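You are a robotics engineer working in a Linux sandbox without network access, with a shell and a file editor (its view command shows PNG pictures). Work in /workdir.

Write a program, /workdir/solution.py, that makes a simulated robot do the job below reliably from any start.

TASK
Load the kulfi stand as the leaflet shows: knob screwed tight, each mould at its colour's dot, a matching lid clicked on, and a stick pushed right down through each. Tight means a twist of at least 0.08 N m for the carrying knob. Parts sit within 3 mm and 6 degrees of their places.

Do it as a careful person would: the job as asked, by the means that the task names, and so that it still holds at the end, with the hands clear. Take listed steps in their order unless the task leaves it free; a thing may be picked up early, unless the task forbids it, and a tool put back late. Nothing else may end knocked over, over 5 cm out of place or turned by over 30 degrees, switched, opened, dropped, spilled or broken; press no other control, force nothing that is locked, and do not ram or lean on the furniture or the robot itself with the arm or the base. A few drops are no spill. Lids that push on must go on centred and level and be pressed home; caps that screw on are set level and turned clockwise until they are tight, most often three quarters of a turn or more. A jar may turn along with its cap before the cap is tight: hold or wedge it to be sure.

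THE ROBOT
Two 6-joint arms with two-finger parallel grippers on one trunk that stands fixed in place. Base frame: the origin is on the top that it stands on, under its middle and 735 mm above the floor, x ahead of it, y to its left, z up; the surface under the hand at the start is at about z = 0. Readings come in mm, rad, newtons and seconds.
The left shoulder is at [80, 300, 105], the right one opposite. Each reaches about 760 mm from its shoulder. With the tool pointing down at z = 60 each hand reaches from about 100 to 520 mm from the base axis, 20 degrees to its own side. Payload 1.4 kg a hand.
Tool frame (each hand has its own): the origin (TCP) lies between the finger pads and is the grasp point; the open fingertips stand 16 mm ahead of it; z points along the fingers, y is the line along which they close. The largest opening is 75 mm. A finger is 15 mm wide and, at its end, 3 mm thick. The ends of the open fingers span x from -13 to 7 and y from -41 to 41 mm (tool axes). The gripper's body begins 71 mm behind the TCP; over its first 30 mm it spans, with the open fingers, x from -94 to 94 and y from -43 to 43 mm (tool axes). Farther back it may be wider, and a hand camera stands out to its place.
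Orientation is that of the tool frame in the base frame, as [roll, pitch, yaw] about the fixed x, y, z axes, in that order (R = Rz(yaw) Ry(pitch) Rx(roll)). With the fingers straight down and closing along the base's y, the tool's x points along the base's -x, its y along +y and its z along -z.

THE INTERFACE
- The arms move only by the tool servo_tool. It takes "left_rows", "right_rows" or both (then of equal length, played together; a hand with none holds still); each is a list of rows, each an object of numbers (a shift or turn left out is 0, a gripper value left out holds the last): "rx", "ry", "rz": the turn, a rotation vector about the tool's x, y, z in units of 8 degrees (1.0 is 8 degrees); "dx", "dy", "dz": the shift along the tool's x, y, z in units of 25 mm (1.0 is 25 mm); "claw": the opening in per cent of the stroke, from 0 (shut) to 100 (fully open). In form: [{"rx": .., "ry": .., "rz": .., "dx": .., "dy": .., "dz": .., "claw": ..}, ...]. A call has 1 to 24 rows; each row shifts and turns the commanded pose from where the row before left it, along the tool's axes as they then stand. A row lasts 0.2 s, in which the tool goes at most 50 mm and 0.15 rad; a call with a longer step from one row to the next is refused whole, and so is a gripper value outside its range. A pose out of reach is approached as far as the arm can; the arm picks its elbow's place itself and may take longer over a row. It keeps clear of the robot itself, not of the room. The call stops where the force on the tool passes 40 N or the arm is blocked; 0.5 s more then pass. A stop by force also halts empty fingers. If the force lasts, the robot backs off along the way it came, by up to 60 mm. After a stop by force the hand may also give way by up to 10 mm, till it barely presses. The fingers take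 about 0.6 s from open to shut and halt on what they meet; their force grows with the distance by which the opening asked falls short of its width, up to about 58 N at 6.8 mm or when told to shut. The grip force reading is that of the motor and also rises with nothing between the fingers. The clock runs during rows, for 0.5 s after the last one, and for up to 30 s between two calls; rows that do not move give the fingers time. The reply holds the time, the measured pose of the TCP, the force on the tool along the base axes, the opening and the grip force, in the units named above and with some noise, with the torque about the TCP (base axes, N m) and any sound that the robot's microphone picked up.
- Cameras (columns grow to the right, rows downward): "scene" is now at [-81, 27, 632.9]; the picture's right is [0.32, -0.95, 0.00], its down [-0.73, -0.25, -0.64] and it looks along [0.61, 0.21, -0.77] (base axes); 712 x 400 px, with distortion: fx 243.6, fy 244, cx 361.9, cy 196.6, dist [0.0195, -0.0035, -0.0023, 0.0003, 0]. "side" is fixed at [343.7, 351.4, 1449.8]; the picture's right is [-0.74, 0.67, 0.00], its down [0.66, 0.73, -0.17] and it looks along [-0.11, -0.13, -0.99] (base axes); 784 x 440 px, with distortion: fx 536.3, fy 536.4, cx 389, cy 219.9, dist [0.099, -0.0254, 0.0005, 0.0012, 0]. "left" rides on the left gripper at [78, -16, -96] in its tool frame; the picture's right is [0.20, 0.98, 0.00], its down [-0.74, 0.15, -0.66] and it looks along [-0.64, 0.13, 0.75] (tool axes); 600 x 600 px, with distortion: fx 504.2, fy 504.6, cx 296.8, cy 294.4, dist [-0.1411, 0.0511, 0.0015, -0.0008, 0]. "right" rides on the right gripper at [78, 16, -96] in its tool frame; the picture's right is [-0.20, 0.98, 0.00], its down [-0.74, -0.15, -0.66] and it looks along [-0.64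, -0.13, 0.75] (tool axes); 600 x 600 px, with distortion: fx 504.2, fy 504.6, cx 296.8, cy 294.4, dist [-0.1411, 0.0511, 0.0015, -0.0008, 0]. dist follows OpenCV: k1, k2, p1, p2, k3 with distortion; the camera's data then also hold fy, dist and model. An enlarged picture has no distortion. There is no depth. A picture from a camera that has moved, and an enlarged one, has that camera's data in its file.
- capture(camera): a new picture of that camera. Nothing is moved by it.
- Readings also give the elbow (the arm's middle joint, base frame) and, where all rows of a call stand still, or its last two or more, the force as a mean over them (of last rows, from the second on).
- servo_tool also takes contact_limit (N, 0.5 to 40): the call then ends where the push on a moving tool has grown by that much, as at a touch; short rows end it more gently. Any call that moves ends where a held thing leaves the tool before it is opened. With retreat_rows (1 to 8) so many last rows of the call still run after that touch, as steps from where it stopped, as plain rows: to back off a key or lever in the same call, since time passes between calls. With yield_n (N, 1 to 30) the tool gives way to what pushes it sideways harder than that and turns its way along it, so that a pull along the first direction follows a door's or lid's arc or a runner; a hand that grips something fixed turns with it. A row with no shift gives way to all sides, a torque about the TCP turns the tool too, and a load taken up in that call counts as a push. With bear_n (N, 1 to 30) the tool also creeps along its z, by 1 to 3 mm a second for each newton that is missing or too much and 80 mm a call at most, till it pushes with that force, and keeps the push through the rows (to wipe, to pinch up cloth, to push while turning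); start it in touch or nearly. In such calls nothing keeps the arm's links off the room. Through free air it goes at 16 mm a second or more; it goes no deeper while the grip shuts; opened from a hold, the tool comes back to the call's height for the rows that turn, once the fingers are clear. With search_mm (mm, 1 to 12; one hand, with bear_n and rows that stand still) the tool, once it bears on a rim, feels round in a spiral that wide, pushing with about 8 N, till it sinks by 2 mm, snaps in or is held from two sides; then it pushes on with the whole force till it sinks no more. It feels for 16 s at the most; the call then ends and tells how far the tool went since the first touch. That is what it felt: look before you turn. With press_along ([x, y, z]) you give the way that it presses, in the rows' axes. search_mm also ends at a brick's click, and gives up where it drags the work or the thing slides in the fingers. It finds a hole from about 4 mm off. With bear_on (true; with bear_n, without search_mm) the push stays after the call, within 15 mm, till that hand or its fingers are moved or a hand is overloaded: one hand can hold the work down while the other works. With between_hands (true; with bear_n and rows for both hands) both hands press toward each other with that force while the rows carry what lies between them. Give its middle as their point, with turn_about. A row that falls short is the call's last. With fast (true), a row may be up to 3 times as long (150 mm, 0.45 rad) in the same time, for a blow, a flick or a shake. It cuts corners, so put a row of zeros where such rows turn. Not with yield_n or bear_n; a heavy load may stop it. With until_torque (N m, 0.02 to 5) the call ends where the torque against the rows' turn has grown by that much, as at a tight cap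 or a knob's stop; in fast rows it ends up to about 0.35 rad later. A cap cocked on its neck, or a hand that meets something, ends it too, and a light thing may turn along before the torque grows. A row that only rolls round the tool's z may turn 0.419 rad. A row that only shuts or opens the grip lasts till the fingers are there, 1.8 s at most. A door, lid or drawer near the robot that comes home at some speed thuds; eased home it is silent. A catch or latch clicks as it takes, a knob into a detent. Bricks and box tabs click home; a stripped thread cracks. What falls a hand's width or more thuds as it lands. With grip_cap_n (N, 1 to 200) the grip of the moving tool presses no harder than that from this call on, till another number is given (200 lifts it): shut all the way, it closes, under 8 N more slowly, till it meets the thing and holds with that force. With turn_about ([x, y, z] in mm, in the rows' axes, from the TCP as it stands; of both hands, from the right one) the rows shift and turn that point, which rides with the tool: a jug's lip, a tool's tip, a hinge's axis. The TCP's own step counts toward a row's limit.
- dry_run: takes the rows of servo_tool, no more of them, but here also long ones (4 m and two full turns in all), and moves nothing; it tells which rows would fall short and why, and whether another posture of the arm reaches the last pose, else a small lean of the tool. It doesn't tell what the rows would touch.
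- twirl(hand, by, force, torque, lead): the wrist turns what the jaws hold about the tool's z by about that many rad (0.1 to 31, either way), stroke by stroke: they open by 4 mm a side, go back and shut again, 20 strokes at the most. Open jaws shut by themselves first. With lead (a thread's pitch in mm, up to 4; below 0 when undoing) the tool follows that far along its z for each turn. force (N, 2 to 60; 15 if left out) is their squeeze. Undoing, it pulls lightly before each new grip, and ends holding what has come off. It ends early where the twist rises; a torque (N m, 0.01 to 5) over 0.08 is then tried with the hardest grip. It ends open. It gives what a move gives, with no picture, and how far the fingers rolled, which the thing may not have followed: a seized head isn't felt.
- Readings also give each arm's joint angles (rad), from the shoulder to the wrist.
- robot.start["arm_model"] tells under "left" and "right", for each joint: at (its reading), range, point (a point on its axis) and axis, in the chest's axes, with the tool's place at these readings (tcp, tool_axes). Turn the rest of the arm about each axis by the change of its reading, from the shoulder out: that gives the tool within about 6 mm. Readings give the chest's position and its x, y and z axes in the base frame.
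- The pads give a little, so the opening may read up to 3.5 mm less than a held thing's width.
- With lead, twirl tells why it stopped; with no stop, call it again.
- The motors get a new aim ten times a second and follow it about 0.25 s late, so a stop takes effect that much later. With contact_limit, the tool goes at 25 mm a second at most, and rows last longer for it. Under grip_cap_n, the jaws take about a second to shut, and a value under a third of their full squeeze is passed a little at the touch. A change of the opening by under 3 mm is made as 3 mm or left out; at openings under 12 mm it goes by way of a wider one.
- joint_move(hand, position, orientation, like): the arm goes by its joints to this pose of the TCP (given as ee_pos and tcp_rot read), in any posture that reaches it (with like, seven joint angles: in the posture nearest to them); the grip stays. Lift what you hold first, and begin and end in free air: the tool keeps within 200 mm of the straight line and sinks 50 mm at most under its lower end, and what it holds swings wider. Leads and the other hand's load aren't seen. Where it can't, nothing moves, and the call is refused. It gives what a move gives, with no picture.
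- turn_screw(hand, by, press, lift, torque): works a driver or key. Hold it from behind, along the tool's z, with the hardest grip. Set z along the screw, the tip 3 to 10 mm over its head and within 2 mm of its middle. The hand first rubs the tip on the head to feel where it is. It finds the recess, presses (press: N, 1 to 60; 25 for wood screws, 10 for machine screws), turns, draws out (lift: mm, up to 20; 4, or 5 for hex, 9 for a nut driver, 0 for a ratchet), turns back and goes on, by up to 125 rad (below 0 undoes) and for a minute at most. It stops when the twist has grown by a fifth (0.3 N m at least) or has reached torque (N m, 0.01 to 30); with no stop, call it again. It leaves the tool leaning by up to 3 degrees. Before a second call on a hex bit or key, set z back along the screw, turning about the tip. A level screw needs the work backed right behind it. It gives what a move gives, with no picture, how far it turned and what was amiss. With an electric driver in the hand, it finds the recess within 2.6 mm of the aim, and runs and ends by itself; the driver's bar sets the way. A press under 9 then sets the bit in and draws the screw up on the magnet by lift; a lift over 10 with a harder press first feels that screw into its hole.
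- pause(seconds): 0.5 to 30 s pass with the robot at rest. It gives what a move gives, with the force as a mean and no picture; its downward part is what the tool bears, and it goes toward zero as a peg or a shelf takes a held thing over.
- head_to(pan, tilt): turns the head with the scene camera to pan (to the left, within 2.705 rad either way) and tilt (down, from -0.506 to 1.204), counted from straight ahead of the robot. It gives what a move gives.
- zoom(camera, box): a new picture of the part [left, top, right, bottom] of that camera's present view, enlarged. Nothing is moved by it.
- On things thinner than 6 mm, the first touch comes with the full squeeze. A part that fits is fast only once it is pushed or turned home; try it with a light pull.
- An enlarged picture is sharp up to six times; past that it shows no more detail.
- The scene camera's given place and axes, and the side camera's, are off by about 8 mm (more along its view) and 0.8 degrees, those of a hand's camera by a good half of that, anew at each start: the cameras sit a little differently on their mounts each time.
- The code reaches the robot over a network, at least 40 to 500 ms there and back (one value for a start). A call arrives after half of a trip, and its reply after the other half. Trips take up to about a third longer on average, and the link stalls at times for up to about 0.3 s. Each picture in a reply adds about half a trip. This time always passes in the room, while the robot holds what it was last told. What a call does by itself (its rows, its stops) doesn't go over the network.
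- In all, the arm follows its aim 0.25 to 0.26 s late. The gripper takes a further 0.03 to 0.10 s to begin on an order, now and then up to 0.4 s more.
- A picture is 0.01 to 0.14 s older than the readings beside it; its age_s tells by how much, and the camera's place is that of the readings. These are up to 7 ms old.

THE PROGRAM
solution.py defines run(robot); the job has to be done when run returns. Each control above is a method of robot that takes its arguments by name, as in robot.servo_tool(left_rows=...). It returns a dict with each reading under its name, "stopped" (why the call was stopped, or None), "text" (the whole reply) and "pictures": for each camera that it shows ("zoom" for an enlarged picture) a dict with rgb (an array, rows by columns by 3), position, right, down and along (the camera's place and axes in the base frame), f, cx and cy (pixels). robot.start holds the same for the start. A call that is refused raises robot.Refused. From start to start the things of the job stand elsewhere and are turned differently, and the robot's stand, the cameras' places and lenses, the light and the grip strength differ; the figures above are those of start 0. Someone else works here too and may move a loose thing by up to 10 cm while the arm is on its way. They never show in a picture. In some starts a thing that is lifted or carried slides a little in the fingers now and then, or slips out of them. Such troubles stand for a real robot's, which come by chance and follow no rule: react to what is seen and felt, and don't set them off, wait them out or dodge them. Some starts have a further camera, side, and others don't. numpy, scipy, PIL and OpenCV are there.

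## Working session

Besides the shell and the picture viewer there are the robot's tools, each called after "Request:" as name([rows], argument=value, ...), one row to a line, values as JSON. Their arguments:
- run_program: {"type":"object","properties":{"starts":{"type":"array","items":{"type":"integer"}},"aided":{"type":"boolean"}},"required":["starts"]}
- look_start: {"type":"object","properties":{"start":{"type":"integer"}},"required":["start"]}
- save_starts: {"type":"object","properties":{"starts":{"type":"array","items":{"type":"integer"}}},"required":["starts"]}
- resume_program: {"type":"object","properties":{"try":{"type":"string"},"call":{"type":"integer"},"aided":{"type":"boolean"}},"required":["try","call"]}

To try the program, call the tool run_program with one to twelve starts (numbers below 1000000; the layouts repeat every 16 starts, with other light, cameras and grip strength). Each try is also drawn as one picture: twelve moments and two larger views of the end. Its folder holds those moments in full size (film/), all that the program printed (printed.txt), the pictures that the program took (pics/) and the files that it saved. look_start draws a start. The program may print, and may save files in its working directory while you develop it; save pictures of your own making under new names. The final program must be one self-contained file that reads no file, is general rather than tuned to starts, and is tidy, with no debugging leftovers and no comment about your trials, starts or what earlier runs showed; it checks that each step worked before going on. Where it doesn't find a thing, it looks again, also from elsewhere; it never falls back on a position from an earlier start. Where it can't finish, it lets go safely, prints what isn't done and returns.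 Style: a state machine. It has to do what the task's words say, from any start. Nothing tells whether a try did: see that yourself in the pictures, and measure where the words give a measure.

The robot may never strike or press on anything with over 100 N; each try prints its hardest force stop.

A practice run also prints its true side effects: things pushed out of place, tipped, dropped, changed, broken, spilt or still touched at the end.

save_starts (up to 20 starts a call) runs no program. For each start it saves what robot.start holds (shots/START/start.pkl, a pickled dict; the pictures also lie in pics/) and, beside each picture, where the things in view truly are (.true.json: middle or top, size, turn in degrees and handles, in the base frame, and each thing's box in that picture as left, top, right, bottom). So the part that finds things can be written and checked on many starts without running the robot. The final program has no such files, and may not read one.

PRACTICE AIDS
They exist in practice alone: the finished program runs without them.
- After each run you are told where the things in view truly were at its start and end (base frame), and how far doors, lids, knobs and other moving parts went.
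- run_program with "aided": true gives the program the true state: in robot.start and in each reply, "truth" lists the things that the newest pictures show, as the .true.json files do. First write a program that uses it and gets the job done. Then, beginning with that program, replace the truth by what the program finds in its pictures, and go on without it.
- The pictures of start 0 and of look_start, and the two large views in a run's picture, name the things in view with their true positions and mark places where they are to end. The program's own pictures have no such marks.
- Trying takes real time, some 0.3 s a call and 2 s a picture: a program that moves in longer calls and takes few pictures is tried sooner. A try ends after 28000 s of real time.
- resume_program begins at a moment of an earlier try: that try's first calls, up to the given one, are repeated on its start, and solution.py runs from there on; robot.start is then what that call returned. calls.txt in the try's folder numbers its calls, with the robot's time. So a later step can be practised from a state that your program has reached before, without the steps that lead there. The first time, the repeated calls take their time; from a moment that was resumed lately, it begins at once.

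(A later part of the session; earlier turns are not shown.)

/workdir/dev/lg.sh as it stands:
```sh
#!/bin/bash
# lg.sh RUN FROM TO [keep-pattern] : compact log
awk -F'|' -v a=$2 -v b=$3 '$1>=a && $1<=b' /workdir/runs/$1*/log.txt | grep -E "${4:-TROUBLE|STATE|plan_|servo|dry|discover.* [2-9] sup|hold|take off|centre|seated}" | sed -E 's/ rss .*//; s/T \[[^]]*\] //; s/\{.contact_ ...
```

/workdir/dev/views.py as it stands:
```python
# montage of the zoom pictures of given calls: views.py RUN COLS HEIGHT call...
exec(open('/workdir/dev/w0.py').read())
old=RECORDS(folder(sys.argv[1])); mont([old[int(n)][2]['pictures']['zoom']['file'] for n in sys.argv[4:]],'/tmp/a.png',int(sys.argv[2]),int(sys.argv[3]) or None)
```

```bash
cd /workdir && python3 dev/views.py 028_start60 3 420 269 271 274 294 297 310 2>&1 | tail -1; dev/lg.sh 028_start60 225 262 "TROUBLE|STATE|plan_|hold|centre|take off|truth" 150 | head -30;  dev/lg.sh 028_start60 298 600 "TROUBLE|STATE (ins|seat)|plan_|centre [12]" 150 | awk 'NR%4==0 || /STATE|TROUBLE|plan/'
```

```text
KeyError: 'zoom'
225|434 plan_grip pink mould cost 2.94 (81, 0, 20, 16)
231|439 take off [-1.07 0.55 1.5 ]
234|445 truth rose kulfi mould (288.0, 375.0, 106.0) 0 
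235|445 hold [-3.3 0.39 -1.16] [-19.24 0.43 -53.97]
235|445 plan_rest 0 11.58
236|450 truth rose kulfi mould (266.0, 98.0, 96.0) 4 
237|452 truth rose kulfi mould (181.0, 24.0, 64.0) 1 
238|452 hold [-3.82 -0.71 -0.68] [-19.05 0.35 -54.04]
239|453 truth rose kulfi mould (182.0, 24.0, 51.0) 1 
240|455 truth rose kulfi mould (181.0, 23.0, 45.0) 0 
241|456 truth rose kulfi mould (182.0, 23.0, 45.0) 0 
244|463 plan_grip pink mould cost 14.22 (81, 0, 20, 16)
250|471 take off [-0.9 -1.79 -1.09]
254|476 truth rose kulfi mould (181.0, 23.0, 45.0) 1 
255|479 truth rose kulfi mould (179.0, 20.0, 90.0) 1 
256|479 hold [-0.36 0.93 0.09] [-19.31 0.51 -53.94]
256|479 STATE insert
257|482 truth rose kulfi mould (273.0, -51.0, 126.0) 2 
258|484 truth rose kulfi mould (335.0, -159.0, 118.0) 1 
259|484 hold [-0.1 0.25 -0.07] [-19.47 0.38 -53.88]
260|485 truth rose kulfi mould (335.0, -160.0, 112.0) 1 
261|485 hold [ 0.07 -0.09 -0.06] [-19.46 0.44 -53.89]
261|485 centre 0 [-4.16 12.67 47.93] 0.49
262|487 truth rose kulfi mould (341.0, -169.0, 110.0) 0 
298|518 TROUBLE the pink mould did not go in
311|538 STATE insert
333|558 centre 1 [ 3.72 0.92 42.98] 1.75
351|573 centre 2 [ 2. 0.4 42.78] 0.77
353|575 TROUBLE the pink mould did not go in
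367|597 STATE insert
390|618 centre 2 [-3.97 0.03 43.53] 0.8
408|632 TROUBLE the pink mould did not go in
423|654 STATE insert
458|684 centre 2 [-1.03 -0.27 42.9 ] 0.33
464|690 TROUBLE the pink mould did not go in
478|712 STATE insert
501|732 centre 2 [ 1.41 -0.23 43.44] 0.48
519|748 TROUBLE the pink mould did not go in
534|771 STATE insert
547|783 STATE seat
555|795 plan_grip pink mould cost 7.88 (81, 0, 20, 16)
568|810 plan_rest 0 10.46
578|832 plan_grip pink mould cost 14.37 (81, 0, 20, 16)
588|846 STATE insert
599|858 STATE seat
```

View /tmp/a.png

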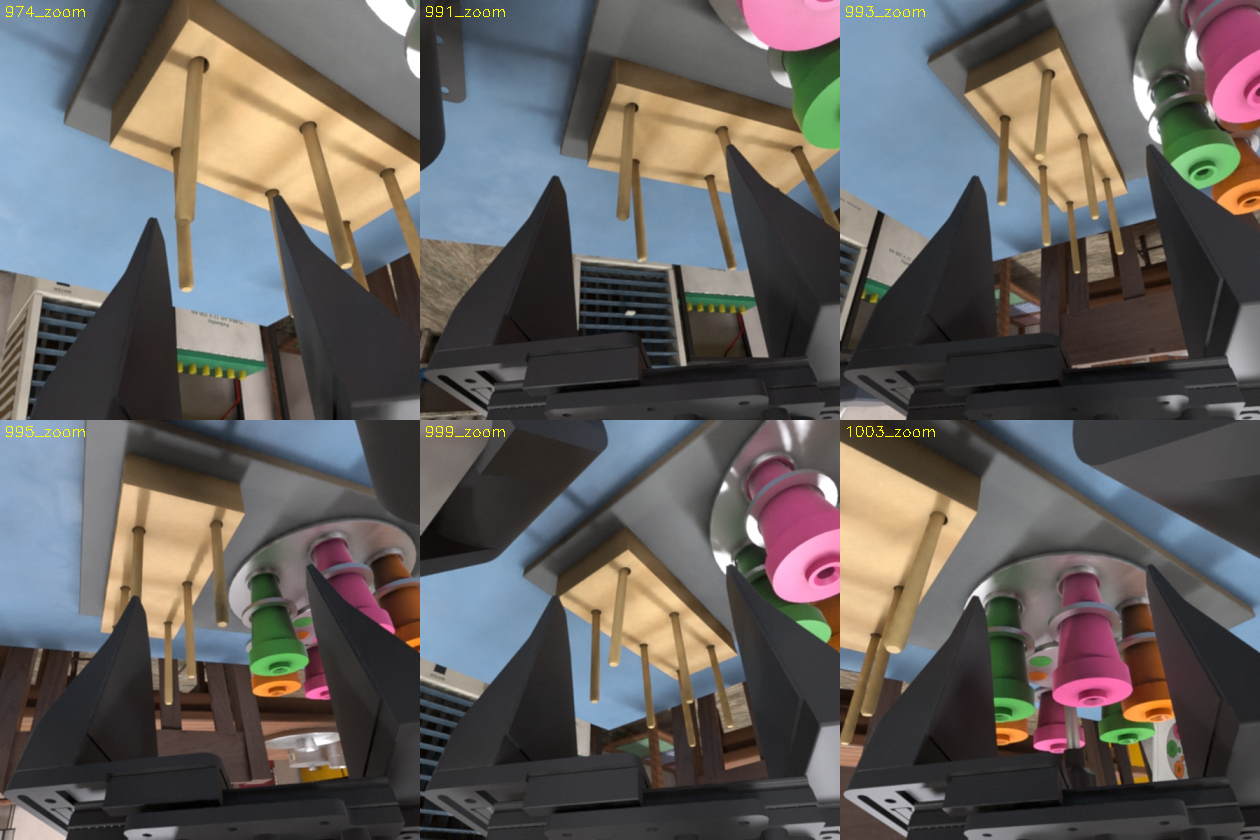

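```bash
cd /workdir && wc -l src/*.py && ls runs | tail -15
```

```text
    88 src/a_head.py
    69 src/b_kin.py
   437 src/c_vis.py
   143 src/d_room.py
   350 src/e_arm.py
    91 src/f_cal.py
   395 src/g_look.py
   327 src/h_hand.py
   402 src/z_job.py
  2302 total
026_start38
026_start40
026_start41
026_start42
027_start32
027_start33
028_start48
028_start50
028_start52
028_start55
028_start56
028_start57
028_start59
028_start60
028_start61
```

```bash
cd /workdir && cat src/h_hand.py
```

```text
# ---------------------------------------------------------------- taking and setting down

@dataclass
class Grip:
    """How a part is taken: the point of its axis at height comes to the point pad of the tool."""

    height: float
    pad: tuple
    width: float
    play: float         # how much wider the fingers are opened
    force: float
    hover: float        # how far above it the hand first looks
    lift: float
    tilt: float = 0.0   # degrees between the fingers and the part's axis
    cost: float = 0.0

    @property
    def hold(self):
        axes = tool_frame(0, self.tilt * DEG).T
        return Pose(self.pad - axes[:, 2] * self.height, axes)


AWKWARD = 200           # the least cost of a grip that serves to pick a part up, but not to fit it
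STEEPEST = 62           # the greatest tilt of a grip with which a part can be stood up


def grips(usual, tilts, waists, depths):
    """The usual grip at its tilts, and then grips for a fallen part at each (height, width) of waists."""
    found = [replace(usual, tilt=tilt, cost=8 * rank) for rank, tilt in enumerate(tilts)]
    for (rank, (height, width)), depth, play, side, tilt in product(
            enumerate(waists), depths, (usual.play, 8), (1, -1),
            (8, 25, 35, 42, 48, 54, 60, 75, 90, 105, 120, 135, 150, 170)):
        regrips = (tilt > STEEPEST) + (tilt > 140)
        cost = (AWKWARD + 25 * rank + 8 * (depth - depths[0]) + 6 * min(usual.play - play, 10)
                + (300 * regrips or max(tilt - 40, 0)))
        found.append(replace(usual, height=height, width=width, pad=(0, 0, depth), play=play, tilt=side * tilt, cost=cost))
    return sorted(found, key=lambda grip: grip.cost)


GRIPS = {
    KNOB: grips(Grip(19.5, (0, 0, 0), 28.7, 17, 30, 45, 30), (0,), [(25, 28.7), (8, 16)], (4, 11)),
    MOULD: grips(Grip(81, (-2, 0, 0), 41.6, 16, 30, 40, 50), (20, 25, 15),
                 [(81, 41.6), (60, 40), (40, 36), (18, 31)], (0, 7)),
    LID: grips(Grip(7.5, (0.5, 0, 12.5), 49, 14, 40, 40, 35), (12, 18, 6, 24, 0), [(7, 49)], (7, 12.5)),
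    STICK: grips(Grip(96, (-2, 0, 0), 7, 33, 50, 36, 45), (20, 23, 17),
                 [(90, 7), (106, 7), (74, 7), (58, 7)], (6, 13, 15))}
SPINS = turn(np.outer(np.arange(0, 360, 7.5) * DEG, UP))


def tool_for(hold, pose):
    """The TCP and tool axes that bring a part with this hold to this pose."""
    frame = pose.frame @ hold.frame.T
    return pose.origin - frame @ hold.origin, frame


def over(tcp, frame, rise):
    """The tool pose from which the fingers come down by rise without moving along their closing line."""
    closing = frame[..., 1]
    return tcp + unit(UP - closing * closing[..., 2:] + 1e-9) * rise, frame


class Hands:
    """Takes parts and sets them down, with a look before and after each step."""

    def __init__(self, room, eyes):
        self.room, self.eyes, self.right = room, eyes, eyes.arms[1]

    def rate(self, arm, part, tcp, frames, rise, opening, ignore, floor):
        """A cost for coming down on each tool pose from rise above it; infinite where it can't be done.

        After setbacks with the part the costs are shaken, so that the next try goes another way.
        """
        cost = arm.random.uniform(0, 40 * min(part.setbacks, 3), len(tcp))
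        postures, slack = arm.postures(*over(tcp, frames, rise * np.array([0, 0.3, 0.65, 1])[:, None, None]))
        slack = slack.min(0)
        free = np.where(slack > -np.inf, 14.0, -np.inf)
        for q in postures:
            able = free > -5
            if able.any():
                free[able] = np.minimum(free[able], arm.clearance(q[able], opening, ignore, False, floor))
        cost += np.interp(free, [-5, 1, 14], [900, 65, 0]) + np.interp(slack, [-0.1, 0, 0.12], [180, 30, 0])
        cost += arm.effort(postures[-1], arm.posture) / 60 + np.abs(postures[0][:, 5]) * 8
        return np.where(free > -5, cost, np.inf)

    def plan_grip(self, arm, part, pose, limit=np.inf):
        """The cost of taking the part from a pose, the best grip, and the part's pose spun to suit it."""
        best, poses = (limit, None, pose), [pose]
        if part.shape is STICK and fallen(pose):
            poses.append(flipped(STICK, pose))
        on_table = pose.world(part.shape.hull)[:, 2].min() < BOARD / 2
        for grip, pose in product(GRIPS[part.shape], poses):
            point, frames = pose.at(grip.height), pose.frame @ SPINS @ grip.hold.frame.T
            cost = grip.cost + 200 * np.abs(frames[:, 2, 1])
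            spins = np.flatnonzero((cost < best[0]) & (frames[:, 2, 2] < -0.5) & (np.abs(frames[:, 2, 1]) < 0.65))
            if not len(spins):
                continue
            frames, opening, floor = frames[spins], grip.width + grip.play, 0.0 if on_table and point[2] < 45 else BOARD
            tcp = point - frames @ grip.pad
            cost = cost[spins] + self.rate(arm, part, tcp, frames, grip.hover, opening, [part], floor)
            if cost.min() < best[0]:
                cost += 3 * (12 - arm.sight(tcp, frames, point, [part])).clip(0, 15)
                if floor == 0:
                    tips = tcp[:, None] + np.array([[0, 1, 0], [0, -1, 0]]) * (opening / 2 + 2) @ frames.transpose(0, 2, 1)
                    cost += 6 * (10 - self.room.elbow_room(tips).min(1).clip(0, 10))
            if cost.min() < best[0]:
                best = cost.min(), grip, Pose(pose.origin, pose.frame @ SPINS[spins[cost.argmin()]])
        return best

    def glance(self, arm, part, radius, spread, view=None):
        """Measure a part afresh with the hand camera; returns whether it was seen."""
        shape = part.shape
        view = view or arm.look(part.pose.world(shape.middle), 2 * max(shape.radius, shape.height / 2.4) + 2 * radius + 25)
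        pose = self.eyes.measure(view, part, radius, spread, (0, -5, 5) if spread[1] > 3 else (0,))
        if pose:
            part.pose = aligned(pose, part.pose.frame)
        return pose is not None

    def sight(self, arm, part, radius, spread):
        if not self.glance(arm, part, radius, spread):
            if part.ring is None:
                part.lose()
            raise Trouble(f"the {part} is not seen where it was")

    def glance_fitted(self, arm, part):
        """Measure a part in the stand against the stand; returns whether it was seen."""
        view = self.eyes.register(arm, part.pose.at(part.shape.height - 12))
        return self.glance(arm, part, 4, (2, 1.5, 1 * DEG) if part.done else (3, 4, 2 * DEG), view)

    def take(self, arm, part, lift=True):
        for _ in range(8):
            cost, grip, expected = self.plan_grip(arm, part, part.pose)
            LOG('plan_grip', str(part), 'cost', cost, grip and (grip.height, grip.pad[2], grip.tilt, grip.play))  #dev
            if grip is None:
                raise Trouble(f"the {arm.hand} hand cannot get at the {part}")
            part.pose = expected
            arm.travel(arm.postures(*over(*tool_for(grip.hold, expected), grip.hover))[0], grip.width + grip.play)
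            self.sight(arm, part, 20, self.eyes.resting(part, 6))
            if gap(part.pose.origin, expected.origin) < 8 and arm.allows(*tool_for(grip.hold, part.pose)):
                break
        arm.settle(*over(*tool_for(grip.hold, part.pose), grip.hover * 0.7), within=2)
        arm.creep(*tool_for(grip.hold, part.pose))
        self.sight(arm, part, 4, self.eyes.resting(part, 2))
        tcp, frame = tool_for(grip.hold, part.pose)
        LOG('take off', (tcp - arm.pose[0]) @ frame)  #dev
        if np.linalg.norm(tcp - arm.pose[0]) > 9:
            raise Trouble(f"the hand was stopped short of the {part}")
        arm.settle(tcp, frame, within=1)
        self.grasp(arm, part, grip)
        if lift:
            part.ring = None
            arm.creep(tcp + (part.pose.axis if lean(part.pose.axis) < 30 * DEG else UP) * grip.lift, frame)
            self.inspect(arm)

    def grasp(self, arm, part, grip):
        tool = Pose(*arm.pose)
        arm.jaws(0, grip_cap_n=grip.force)
        if not 0.8 * grip.width - 2.5 < arm.opening < 2 * part.shape.radius + 3:
            arm.jaws(grip.width + grip.play)
            raise Trouble(f"the fingers did not close on the {part}")
        arm.load, arm.grip = part, grip
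        arm.hold = Pose(tool.local(part.pose.origin), tool.frame.T @ part.pose.frame)
        arm.hold.origin[1] -= arm.hold.at(grip.height)[1]

    def inspect(self, arm, view=None):
        """Measure how the part lies in the fingers; it may have slid down or swung in them."""
        part, tool = arm.load, Pose(*arm.pose)
        shape, expected, best = part.shape, part.pose, None
        view = view or arm.look(expected.world(shape.middle), 2 * max(shape.radius, shape.height / 2.4) + 40)
        spread = (1.0, 2.5, 1.5 * DEG) if shape is STICK else (3, 3, 4 * DEG)
        for swung in (0, -10, 10, -20, 20, -32, 32, -45, 45):
            if best is None or best.support < 0.6:
                pivot, rotation = expected.at(arm.grip.height), turn(tool.frame[:, 1] * swung * DEG)
                part.pose = Pose(pivot + rotation @ (expected.origin - pivot), rotation @ expected.frame)
                pose = self.eyes.measure(view, part, 3, spread, np.arange(-12, 28, 2))
                best = pose if pose and (best is None or pose.support > best.support + 0.05) else best
        part.pose = aligned(best, expected.frame) if best else expected
        if best is None:
            raise Trouble(f"the {part} is not seen in the fingers")
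        arm.hold = Pose(tool.local(part.pose.origin), tool.frame.T @ part.pose.frame)
        LOG('hold', arm.hold.at(arm.grip.height), arm.hold.axis / DEG)  #dev

    def plan_bring(self, arm, target, hover, ignore):
        """The cost of bringing the held part down on a pose, and the posture at hover above it."""
        frames = target.frame @ SPINS @ arm.hold.frame.T
        tcp = target.origin - frames @ arm.hold.origin
        cost = self.rate(arm, arm.load, tcp, frames, hover, arm.grip.width + 12, ignore, 0.0)
        for rise in (hover, 0):
            point = target.at(max(rise * 0.7, arm.load.shape.height - 12))
            cost += 2.5 * (18 - arm.sight(tcp + UP * rise, frames, point, [STAND, *ignore])).clip(0, 25)
        cost += 400 * np.abs(frames[:, 2, 1])
        return cost.min(), arm.postures(tcp[cost.argmin()] + UP * hover, frames[cost.argmin()])[0]

    def aim(self, arm, target):
        """The tool pose that brings the held part to the target without spinning it."""
        return tool_for(arm.hold, aligned(target, arm.load.pose.frame))

    def enter(self, arm, ring, mouth, supports):
        """Centre the held part by sight at mouth above its seat and dip it in, until it is seen to be inside."""
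        part, room, dips = arm.load, self.room, 0
        arm.settle(*self.aim(arm, room.seat(part.shape, ring).raised(mouth + 3)), within=2.5)
        for attempt in range(16):
            view = self.eyes.register(arm, part.pose.at(min(part.shape.height / 2, 25)))
            self.inspect(arm, view)
            if part.shape is STICK:
                self.glance(arm, supports[-1], 4, (2, 1.5, 1 * DEG), view)
            seat = room.seat(part.shape, ring)
            aside, above = gap(seat.origin, part.pose.origin), seat.local(part.pose.origin)[2]
            LOG('centre', dips, seat.local(part.pose.origin), lean(part.pose.axis) / DEG)  #dev
            if dips and above < mouth - 3.5 and aside < 4.5:
                part.ring = ring
                return
            if dips:
                arm.ease_off(-UP)
            if dips == 1 and aside < 2 or dips == 0 and aside < 0.7 + 0.1 * attempt:
                arm.creep(*self.aim(arm, seat.raised(mouth - 8)))
                dips += 1
            elif dips:
                arm.slide(arm.pose[0] + UP * (mouth + 5 - above), arm.pose[1])
                dips = 0
            else:
                arm.nudge(*self.aim(arm, seat.raised(mouth + 3)))
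        raise Trouble(f"the {part} did not go in")

    def twist(self, arm, arc, weight):
        """Turn the held knob clockwise as far as the wrist goes; returns whether it resisted twice running.

        The hand aims weight mm too low, which holds the stand down.
        """
        stuck = False
        if weight:
            arm.slide(arm.pose[0] - UP * weight, arm.pose[1])
        while (angle := min(arm.reading[5] + 100 * DEG, 170 * DEG)) > 12 * DEG:
            tcp, frame = arm.pose
            stopped = arm.slide(tcp - UP * (angle / (2 * np.pi) + 0.3), turn(-UP * angle) @ frame,
                                arc=arc, until_torque=0.2)
            LOG('stroke', angle_between(frame, arm.pose[1]) / DEG, angle / DEG)  #dev
            if not stopped:
                break
            if stuck and angle_between(frame, arm.pose[1]) < 10 * DEG:
                return True
            stuck, arc = True, 0.05
        if weight:
            arm.ease_off(-UP)
        return False

    def wind_back(self, arm):
        """Let go of the knob, turn the hand back and take hold again."""
        knob, grip, arm.load = arm.load, arm.grip, None
        arm.jaws(grip.width + grip.play)
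        tcp, frame = arm.pose
        arm.slide(tcp, turn(UP * min(85 * DEG - arm.reading[5], 170 * DEG)) @ frame, arc=0.14)
        if not self.glance_fitted(arm, knob):
            raise Trouble("the knob is not seen on the stud")
        arm.settle(knob.pose.at(grip.height), swing(arm.pose[1][:, 2], -self.room.stand.axis) @ arm.pose[1])
        self.grasp(arm, knob, grip)

    def get_clear(self, arm):
        """Raise the hand over everything; it keeps hold of a part that is not in its place yet."""
        arm.check_load(wait=True)
        if arm.load and arm.load.ring is not None:
            arm.ease_off(-UP)
            self.let_go(arm, 5)
        tcp, frame = arm.pose
        heights = np.arange(tcp[2] + 5, 190, 5)[:, None]
        heights = heights[arm.postures(tcp * [1, 1, 0] + UP * heights, frame)[1] > -np.inf]
        if len(heights):
            arm.creep(tcp * [1, 1, 0] + UP * heights.max(), frame)

    def let_go(self, arm, rise):
        """Open the fingers and draw the hand up off the part."""
        arm.load = None
        arm.jaws(arm.opening + 13)
        tcp, frame = arm.pose
        arm.creep(tcp + UP * rise, frame)

    def lower(self, arm, target):
        """Bring the held part down until it rests, and let go of it."""
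        if arm.creep(*self.aim(arm, target)) > 4:
            arm.ease_off(-UP)
        self.let_go(arm, arm.grip.hover)

    def plan_rest(self, arm, place):
        """How best to put the held part on the table: upright if the hold allows, else for a better grip."""
        part, shape = arm.load, arm.load.shape
        for tilt in {KNOB: (0, 72, 180), MOULD: (0, 83.5), LID: (0, 25, 88, 180), STICK: (90,)}[shape]:
            best = 1500, None, None
            for azimuth in np.arange(0, 360, 30 if tilt % 180 else 360) * DEG:
                frame = turn(heading(azimuth) * tilt * DEG)
                way = Pose(place - frame @ shape.middle, frame)
                way = way.raised(-way.world(np.vstack([shape.hull, shape.points]))[:, 2].min())
                cost, posture = self.plan_bring(arm, way, 20, [])
                if tilt > 45 and cost < best[0]:
                    cost += min(self.plan_grip(taker, part, way, best[0] - cost)[0] for taker in {arm, self.right})
                best = min(best, (cost, way, posture), key=lambda plan: plan[0])
            if best[1]:
                LOG('plan_rest', tilt, best[0])  #dev
                return best[1:]
        return None, None

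    def set_down(self, arm, place):
        part = arm.load
        target, posture = self.plan_rest(arm, place)
        if target is None:
            self.abandon(arm, place)
            raise Trouble(f"the {part} could not be set down properly")
        arm.travel(posture)
        self.inspect(arm)
        arm.settle(*self.aim(arm, target.raised(6)), within=1.5)
        self.lower(arm, target.raised(-0.5))
        if lean(target.axis) < 45 * DEG:
            part.pose = aligned(upright(part.pose.origin), part.pose.frame)
        self.sight(arm, part, 8, (6, 5, 3 * DEG))

    def abandon(self, arm, place):
        """Put a part down by feel alone, when it is not known how it lies in the fingers."""
        part = arm.load
        lowest = part.pose.world(part.shape.hull)[:, 2].min()
        tcp, frame = arm.pose
        azimuth = np.arctan2(*(place - arm.chain.base)[1::-1])
        axes = tool_frame(azimuth, max(lean(-frame[:, 2]), 10 * DEG))
        arm.travel(arm.postures(place + UP * (tcp[2] - lowest + 40), axes)[0])
        arm.creep(place + UP * 20, axes, touch=16)
        arm.ease_off(-UP)
        self.let_go(arm, 40)
        part.lose()
```

```bash
cd /workdir && cat src/z_job.py
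```

```text
# ---------------------------------------------------------------- the job

# For each part: how high over its seat it begins to go in, and how much higher it is first brought.
ENTRIES = {KNOB: (POST_TOP - KNOB_SEAT, 6), MOULD: (DECK - MOULD_SEAT, 8),
           LID: (MOULD.height - LID_SEAT, 34), STICK: (LID_SEAT + LID.height - STICK_SEAT, 10)}


class Job:
    """The state machine. Each state is a method that returns the next state, or None at the end."""

    PATIENCE = 24       # troubles after which the job is given up

    def __init__(self, robot):
        self.robot, self.room = robot, Room()
        self.left, self.right = self.arms = [Arm(robot, hand, self.room) for hand in ("left", "right")]
        self.left.other, self.right.other = self.right, self.left
        self.eyes = Eyes(robot, self.room, self.arms)
        self.hands = Hands(self.room, self.eyes)
        self.album, self.hints = [], []
        self.part = self.ring = None        # what is being fitted, and where
        self.calibrated, self.checks, self.troubles = False, 0, 0

    def run(self):
        state = self.survey
        state = RESTORE(self, DEV['snap'])  #dev
        while state:
            SNAP(self, state.__name__)  #dev
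            LOG('STATE', state.__name__)  #dev
            if state.__name__ in STOP.split(): return  #dev
            try:
                state = state()
            except Exception as trouble:
                if not isinstance(trouble, Trouble): LOG('ERROR', traceback.format_exc())  #dev
                print(f"{state.__name__}: {trouble}")
                LOG('TROUBLE', trouble)  #dev
                self.troubles += 1
                if self.part:
                    self.part.setbacks += 1
                if self.troubles < self.PATIENCE and state != self.finish:
                    state = self.recover if self.calibrated else self.survey
                else:
                    state = self.finish if self.troubles < self.PATIENCE + 3 else self.report

    # Helpers

    def park(self, arm):
        """Hold the hand high over its own side, out of the other arm's way."""
        side = np.sign(arm.chain.base[1])
        place = arm.chain.base + heading(side * 35 * DEG) * 210 + UP * 205
        if np.linalg.norm(arm.pose[0] - place) > 20:
            arm.travel(arm.postures(place, tool_frame(side * 35 * DEG, 20 * DEG))[0])

    def free_spot(self):
        """A bare spot of the table that both hands reach."""
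        places = grid_around(np.array([220.0, 20, 0]), 130, 10)
        reach = np.max([np.linalg.norm(places - arm.chain.base, axis=1) for arm in self.arms], 0)
        held = [arm.load for arm in self.arms]
        free = np.minimum(self.room.elbow_room(places), self.room.distance(places + 10 * UP, held, 80.0) - 15)
        return places[np.argmax(4 * np.minimum(free, 55) - np.maximum(reach, 340) - 0.2 * np.abs(places[:, 0] - 210))]

    def put_aside(self, arm):
        self.park(arm.other)
        self.hands.set_down(arm, self.free_spot())

    def open_rings(self, shape):
        """The places that still lack a part of this shape, the farthest first."""
        rings = [POST] if shape is KNOB else sorted(
            range(6), key=lambda ring: -gap(self.room.stand.world(STAND.rings[ring]), self.right.chain.base))
        return [ring for ring in rings if not (part := self.room.in_ring(shape, ring)) or not part.done]

    def suits(self, part, ring):
        """Whether the part is in this place, or is free to go there."""
        inside = self.room.in_ring(part.shape, ring)
        if inside or part.ring is not None or part.lost:
            return inside is part
        return part.shape.colour != "any" or part.colour == STAND.COLOURS[ring]

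    def urgency(self, part):
        """A sort key that puts first what is held, has not failed, is half fitted, or lies in the way."""
        in_the_way = gap(part.pose.world(part.shape.middle), self.room.stand.origin) < 105 or lean(part.pose.axis) > 35 * DEG
        return part not in (self.left.load, self.right.load), part.setbacks // 2, part.ring is None, not in_the_way

    def taker(self, part):
        """An arm that can get at the part, with the other one out of its way."""
        near = gap(part.pose.origin, self.right.chain.base) < 430
        for arm in self.arms[::-1 if near else 1]:
            self.park(arm.other)
            if self.hands.plan_grip(arm, part, part.pose)[1]:
                return arm
        raise Trouble(f"neither hand can get at the {part}")

    def shortfall(self):
        """How far above its seat the right hand has to stop with a part that it holds awkwardly."""
        arm = self.right
        if arm.load is None or arm.grip.cost < AWKWARD:
            return 0
        return max(GRIPS[arm.load.shape][0].height - arm.grip.height, 0) + 12

    def beneath(self):
        """The parts that the present one goes on or through."""
        below = {LID: [MOULD], STICK: [MOULD, LID]}.get(self.part.shape, [])
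        return [self.room.in_ring(shape, self.ring) for shape in below]

    def take_hold(self):
        """Have the present part in the right hand, where it stands in its place."""
        if self.right.load is not self.part:
            self.hands.take(self.right, self.part, lift=False)

    # States

    def survey(self):
        """Find the stand and most parts with the scene camera."""
        eyes, head, room = self.eyes, self.eyes.head, self.room
        for arm in self.arms:
            tcp, frame = arm.pose
            if tcp[2] < 160:
                outward = unit((tcp - arm.chain.base) * [1, 1, 0])
                arm.slide(tcp + UP * 25, frame)
                arm.slide(tcp * [1, 1, 0] + UP * 185, turn(np.cross(outward, UP) * 14 * DEG) @ frame)
        for arm in self.arms:
            self.park(arm)
        self.robot.head_to(pan=0.2 * np.sin(2.0 * self.troubles), tilt=1.0)
        head.look(np.array([280.0, 0, 0]), 900)
        for y in (-150, 0, -300, 150):
            room.stand = room.stand or eyes.stand_in(head.look(np.array([280.0, y, DECK]), 420), (280, y), 220)
        view = room.stand and head.look(room.stand.origin, 220)
        pose = view and eyes.stand_in(view, room.stand.origin, 30)
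        if not pose:
            room.stand = None
            raise Trouble("the stand is not in sight")
        eyes.calibration.sightings = []
        eyes.calibration.add_stand(view, pose)
        eyes.calibration.solve()
        room.note_fixtures()
        self.album = eyes.overview()
        for shape in (LID, MOULD, KNOB):
            eyes.discover(shape, eyes.resting_leads(self.album, shape, usual=True), self.album, needed=1)
        room.note_fixtures()
        return self.calibrate

    def calibrate(self):
        """Look at the stand from several sides with each hand, and work out the arms' errors."""
        room, eyes = self.room, self.eyes
        for arm, sides in ((self.right, ((0, 15), (-55, 10), (-30, 30), (30, 32), (65, 12), (20, 5))),
                           (self.left, ((0, 12), (-30, 25), (30, 15)))):
            self.park(arm.other)
            ahead, seen = np.arctan2(*(room.stand.origin - arm.chain.base)[1::-1]), 0
            for side, tilt in sides:
                if eyes.vantage(arm, room.stand.origin, ahead + side * DEG, tilt * DEG):
                    view = arm.look(room.stand.origin + 10 * UP, 200)
                    pose = eyes.stand_in(view, room.stand.origin, 70)
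                    if pose:
                        eyes.calibration.add_stand(view, pose)
                        seen += 1
            if seen < len(sides) / 3:
                raise Trouble(f"the {arm.hand} hand does not see the stand")
        eyes.calibration.solve()
        return self.inventory

    def inventory(self):
        """Look at all parts from near by, and refine the calibration with them."""
        room, eyes = self.room, self.eyes
        seen = [(view, part, pose) for view in self.album for part in room.parts
                if eyes.in_sight(view, part) and (pose := eyes.measure(view, part, 10, eyes.resting(part, 10)))]
        for view, part, pose in seen:
            eyes.calibration.add(view, part, pose)
        near = []
        for arm, shapes, places in (
                (self.left, (LID, MOULD), ((-40, 210, 0), (-15, 270, 25), (-10, 160, -50), (15, 260, -25),
                                           (35, 290, 20), (55, 170, 45), (65, 210, -20), (10, 220, 60), (-45, 130, -60))),
                (self.right, (KNOB,), ((38, 370, -30), (38, 370, 20), (-10, 190, -45), (-10, 250, 10), (-15, 200, 50),
                                       (-15, 150, 80), (10, 150, -80)))):
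            self.park(arm.other)
            for bearing, reach, side in places:
                point = arm.chain.base + heading(bearing * DEG) * reach + UP * 50
                if eyes.vantage(arm, point, (bearing + side) * DEG):
                    eyes.calibration.add_fingers(arm)
                    near.append(arm.look(point, 400))
                    for part in eyes.review(near[-1], shapes, 25):
                        eyes.calibration.add(near[-1], part, part.pose)
                    eyes.calibration.solve()
        eyes.calibration.solve(0.7)
        for view in self.album + near:
            camera, state = view.source
            view.eye, view.frame = camera.camera(state, camera.errors)
        for view in self.album:
            room.note_table(view)
        DEV['job'], DEV['views'] = self, near + self.album  #dev
        if 'census' in STOP: return None  #dev
        self.hints = eyes.census(near + self.album)
        room.note_fixtures()
        self.calibrated = True
        TRUTH(self)  #dev
        if DROP == 'drill': return DRILL(self)  #dev
        return self.choose if eyes.complete() else self.search

    def choose(self):
        """Go on with the first step of the leaflet that is not done."""
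        self.part = None
        for shape, work in ((KNOB, self.screw), (MOULD, self.seat), (LID, self.click), (STICK, self.push)):
            rings = self.open_rings(shape)
            parts = sorted(self.room.all(shape), key=lambda part: gap(part.pose.origin, self.right.chain.base))
            options = [part for ring in rings for part in parts if self.suits(part, ring)]
            if options:
                self.part = min(options, key=self.urgency)
                self.ring = self.part.ring
                for arm in self.arms:
                    if arm.load not in (None, self.part):
                        self.put_aside(arm)
                return self.fetch if self.ring is None else work
            if rings:
                raise Trouble(f"a {shape.name} is missing")
        self.checks += 1
        return self.check if self.checks < 3 else self.finish

    def fetch(self):
        """Get the part into the right hand, held so that it can be fitted; else it is set down on the way."""
        part = self.part
        for _ in range(6):
            arm = next((arm for arm in self.arms if arm.load is part), None)
            if arm is None:
                arm = self.taker(part)
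                self.hands.take(arm, part)
            if part.shape is STICK:
                fits = abs(arm.grip.tilt) <= STEEPEST
            else:
                fits = arm.grip.cost < AWKWARD and lean(-arm.hold.axis) < 38 * DEG
            if fits and arm is self.right:
                return self.insert
            self.put_aside(arm)
        raise Trouble(f"the {part} does not stay upright")

    def insert(self):
        """Bring the held part over the first place that the hand can get at, and start it in."""
        arm, hands, part, short = self.right, self.hands, self.part, self.shortfall()
        mouth, hover = ENTRIES[part.shape]
        self.park(self.left)
        for ring in self.open_rings(part.shape):
            if self.suits(part, ring):
                self.ring, target = ring, self.room.seat(part.shape, ring).raised(short)
                cost, posture = hands.plan_bring(arm, target, mouth + hover - short, self.beneath())
                if cost < np.inf:
                    break
        else:
            self.put_aside(arm)
            raise Trouble(f"the {part} cannot be brought to its place as it is held")
        arm.travel(posture)
        hands.inspect(arm)
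        for support in self.beneath()[-1:]:
            hands.glance_fitted(arm, support)
        hands.enter(arm, self.ring, mouth, self.beneath())
        return self.choose

    def screw(self):
        """Turn the knob clockwise, stroke by stroke, until it resists on its shoulder."""
        arm, hands, room, knob = self.right, self.hands, self.room, self.part
        self.take_hold()
        axes = room.stand.frame
        for _ in range(24):
            near, follows = room.offset(knob)[1] < 1.8, angle_between(axes, room.stand.frame) > 5 * DEG
            if hands.twist(arm, 0.05 if near or follows else 0.12, 10 * follows) and room.offset(knob)[1] < 2:
                knob.home = True
                hands.let_go(arm, 20)
                return self.verify
            hands.wind_back(arm)
        raise Trouble("the knob does not get tight")

    def seat(self):
        """Stand the mould down in the middle of its ring."""
        arm, hands, seat = self.right, self.hands, self.room.seat(MOULD, self.ring)
        if arm.load is None:
            self.take_hold()
            arm.creep(arm.pose[0] + 14 * UP, arm.pose[1])
            hands.inspect(arm, self.eyes.register(arm, self.part.pose.at(45)))
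            seat = self.room.seat(MOULD, self.ring)
        arm.creep(*hands.aim(arm, seat.raised(14)))
        arm.settle(*hands.aim(arm, seat.raised(12)), within=0.8)
        hands.lower(arm, seat.raised(-3))
        self.part.home = True
        return self.verify

    def click(self):
        """Press the lid on until it snaps; one that has been pressed twice in its place is on."""
        arm, lid = self.right, self.part
        again = arm.load is None
        self.take_hold()
        for force in (25, 30):
            lid.home = arm.push(-self.room.stand.axis, force) or lid.home
            LOG('after push', lid.home, self.room.offset(lid))  #dev
            if lid.home:
                break
        lid.home = lid.home or again
        self.hands.let_go(arm, 35)
        return self.verify

    def push(self):
        """Push the stick right down; one that is held awkwardly is let go part way, to be taken afresh."""
        arm, hands, stick, short = self.right, self.hands, self.part, self.shortfall()
        self.take_hold()
        seat = self.room.seat(STICK, self.ring)
        if self.room.offset(stick)[1] > (short or 8):
            arm.creep(*hands.aim(arm, seat.raised(short or 8)))
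        if short:
            hands.let_go(arm, 45)
            stick.lose()
            return self.check
        arm.push(-seat.axis, 13)
        above = self.room.offset(stick)[1]
        LOG('after push', self.room.offset(stick))  #dev
        hands.let_go(arm, 30)
        stick.home, stick.pose = above < 3.5 + stick.setbacks, seat.raised(max(above, 0))
        return self.verify

    def verify(self):
        """Measure the part that was just let go, if need be from other sides."""
        arm, part = self.right, self.part
        top = part.pose.at(part.shape.height)
        outward = np.arctan2(*(top - self.room.stand.origin)[1::-1])
        for side in (None, 100, -100, 180):
            if side is None or self.eyes.vantage(arm, top, outward + side * DEG, height=top[2] + 60):
                if self.hands.glance_fitted(arm, part):
                    LOG('seated', str(part), part.home, self.room.offset(part))  #dev
                    part.done = part.home and self.room.sits(part, 0.5 * part.setbacks)
                    if part.done:
                        return self.choose
        raise Trouble(f"the {part} is not home")

    def check(self):
        """Look the stand over from three sides, and see what is in it and what has come out of place."""
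        arm, eyes, room = self.right, self.eyes, self.room
        self.park(self.left)
        ahead = np.arctan2(*(room.stand.origin - arm.chain.base)[1::-1])
        views = [eyes.register(arm, room.stand.origin + 50 * UP, 230) for side in (-50, 0, 50)
                 if eyes.vantage(arm, room.stand.origin + 50 * UP, ahead + side * DEG, 25 * DEG, 215.0)]
        eyes.audit(views)
        if not any(self.open_rings(shape) for shape in COUNTS):
            return self.finish
        return self.choose if eyes.complete() else self.search

    def recover(self):
        """Get the hands clear, and make sure of what they hold and of the stand."""
        for arm in self.arms:
            self.hands.get_clear(arm)
        for arm in self.arms:
            try:
                if arm.load:
                    self.hands.inspect(arm)
            except Trouble:
                self.park(arm.other)
                self.hands.abandon(arm, self.free_spot())
        for arm in self.arms:
            self.park(arm)
        self.eyes.relocate()
        return self.check

    def search(self):
        """Look for missing parts with the head, and then from near by, at the likeliest places first."""
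        eyes, room = self.eyes, self.room
        for arm in self.arms:
            self.park(arm)
        overview = eyes.overview()
        last = [part.pose.world(part.shape.middle) * [1, 1, 0] + 25 * UP for part in room.parts if part.lost]
        tour = [np.array([x, y, 25.0]) for x in (160, 320) for y in range(-450, 481, 155)]
        kin = [part.pose.origin for part in room.parts if eyes.missing(part.shape) > 0]
        tour.sort(key=lambda place: min((gap(place, other) for other in last or kin), default=0))
        places, visited = self.hints[:3] + eyes.census(overview)[:3] + last + tour, []
        self.hints = []
        while places and not eyes.complete():
            place = places.pop(0)
            if all(gap(place, other) > 30 for other in visited):
                visited.append(place)
                arm = self.right if place[1] < 60 else self.left
                self.park(arm.other)
                ahead = np.arctan2(*(place - arm.chain.base)[1::-1])
                views = [arm.look(place, 300) for side in (-45, 0, 45) if eyes.vantage(arm, place, ahead + side * DEG)]
                places[:0] = eyes.census(views, overview, place)[:1] if views else []
        if not any(part.done for part in room.parts):
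            room.note_fixtures()
        TRUTH(self)  #dev
        if not eyes.complete() and self.part is None and self.troubles > 1:
            return self.finish
        return self.choose

    def finish(self):
        """Put down what is held, and draw the hands clear."""
        for arm in self.arms:
            self.hands.get_clear(arm)
            if arm.load:
                self.hands.abandon(arm, self.free_spot())
            self.park(arm)
        return self.report

    def report(self):
        """Tell what is not done."""
        left = {shape.name: count - sum(part.done for part in self.room.all(shape)) for shape, count in COUNTS.items()}
        undone = ", ".join(f"{count} x {name}" for name, count in left.items() if count)
        print(f"Not done: {undone}." if undone else "The kulfi stand is loaded.")
        return None


def run(robot):
    Job(robot).run()
```

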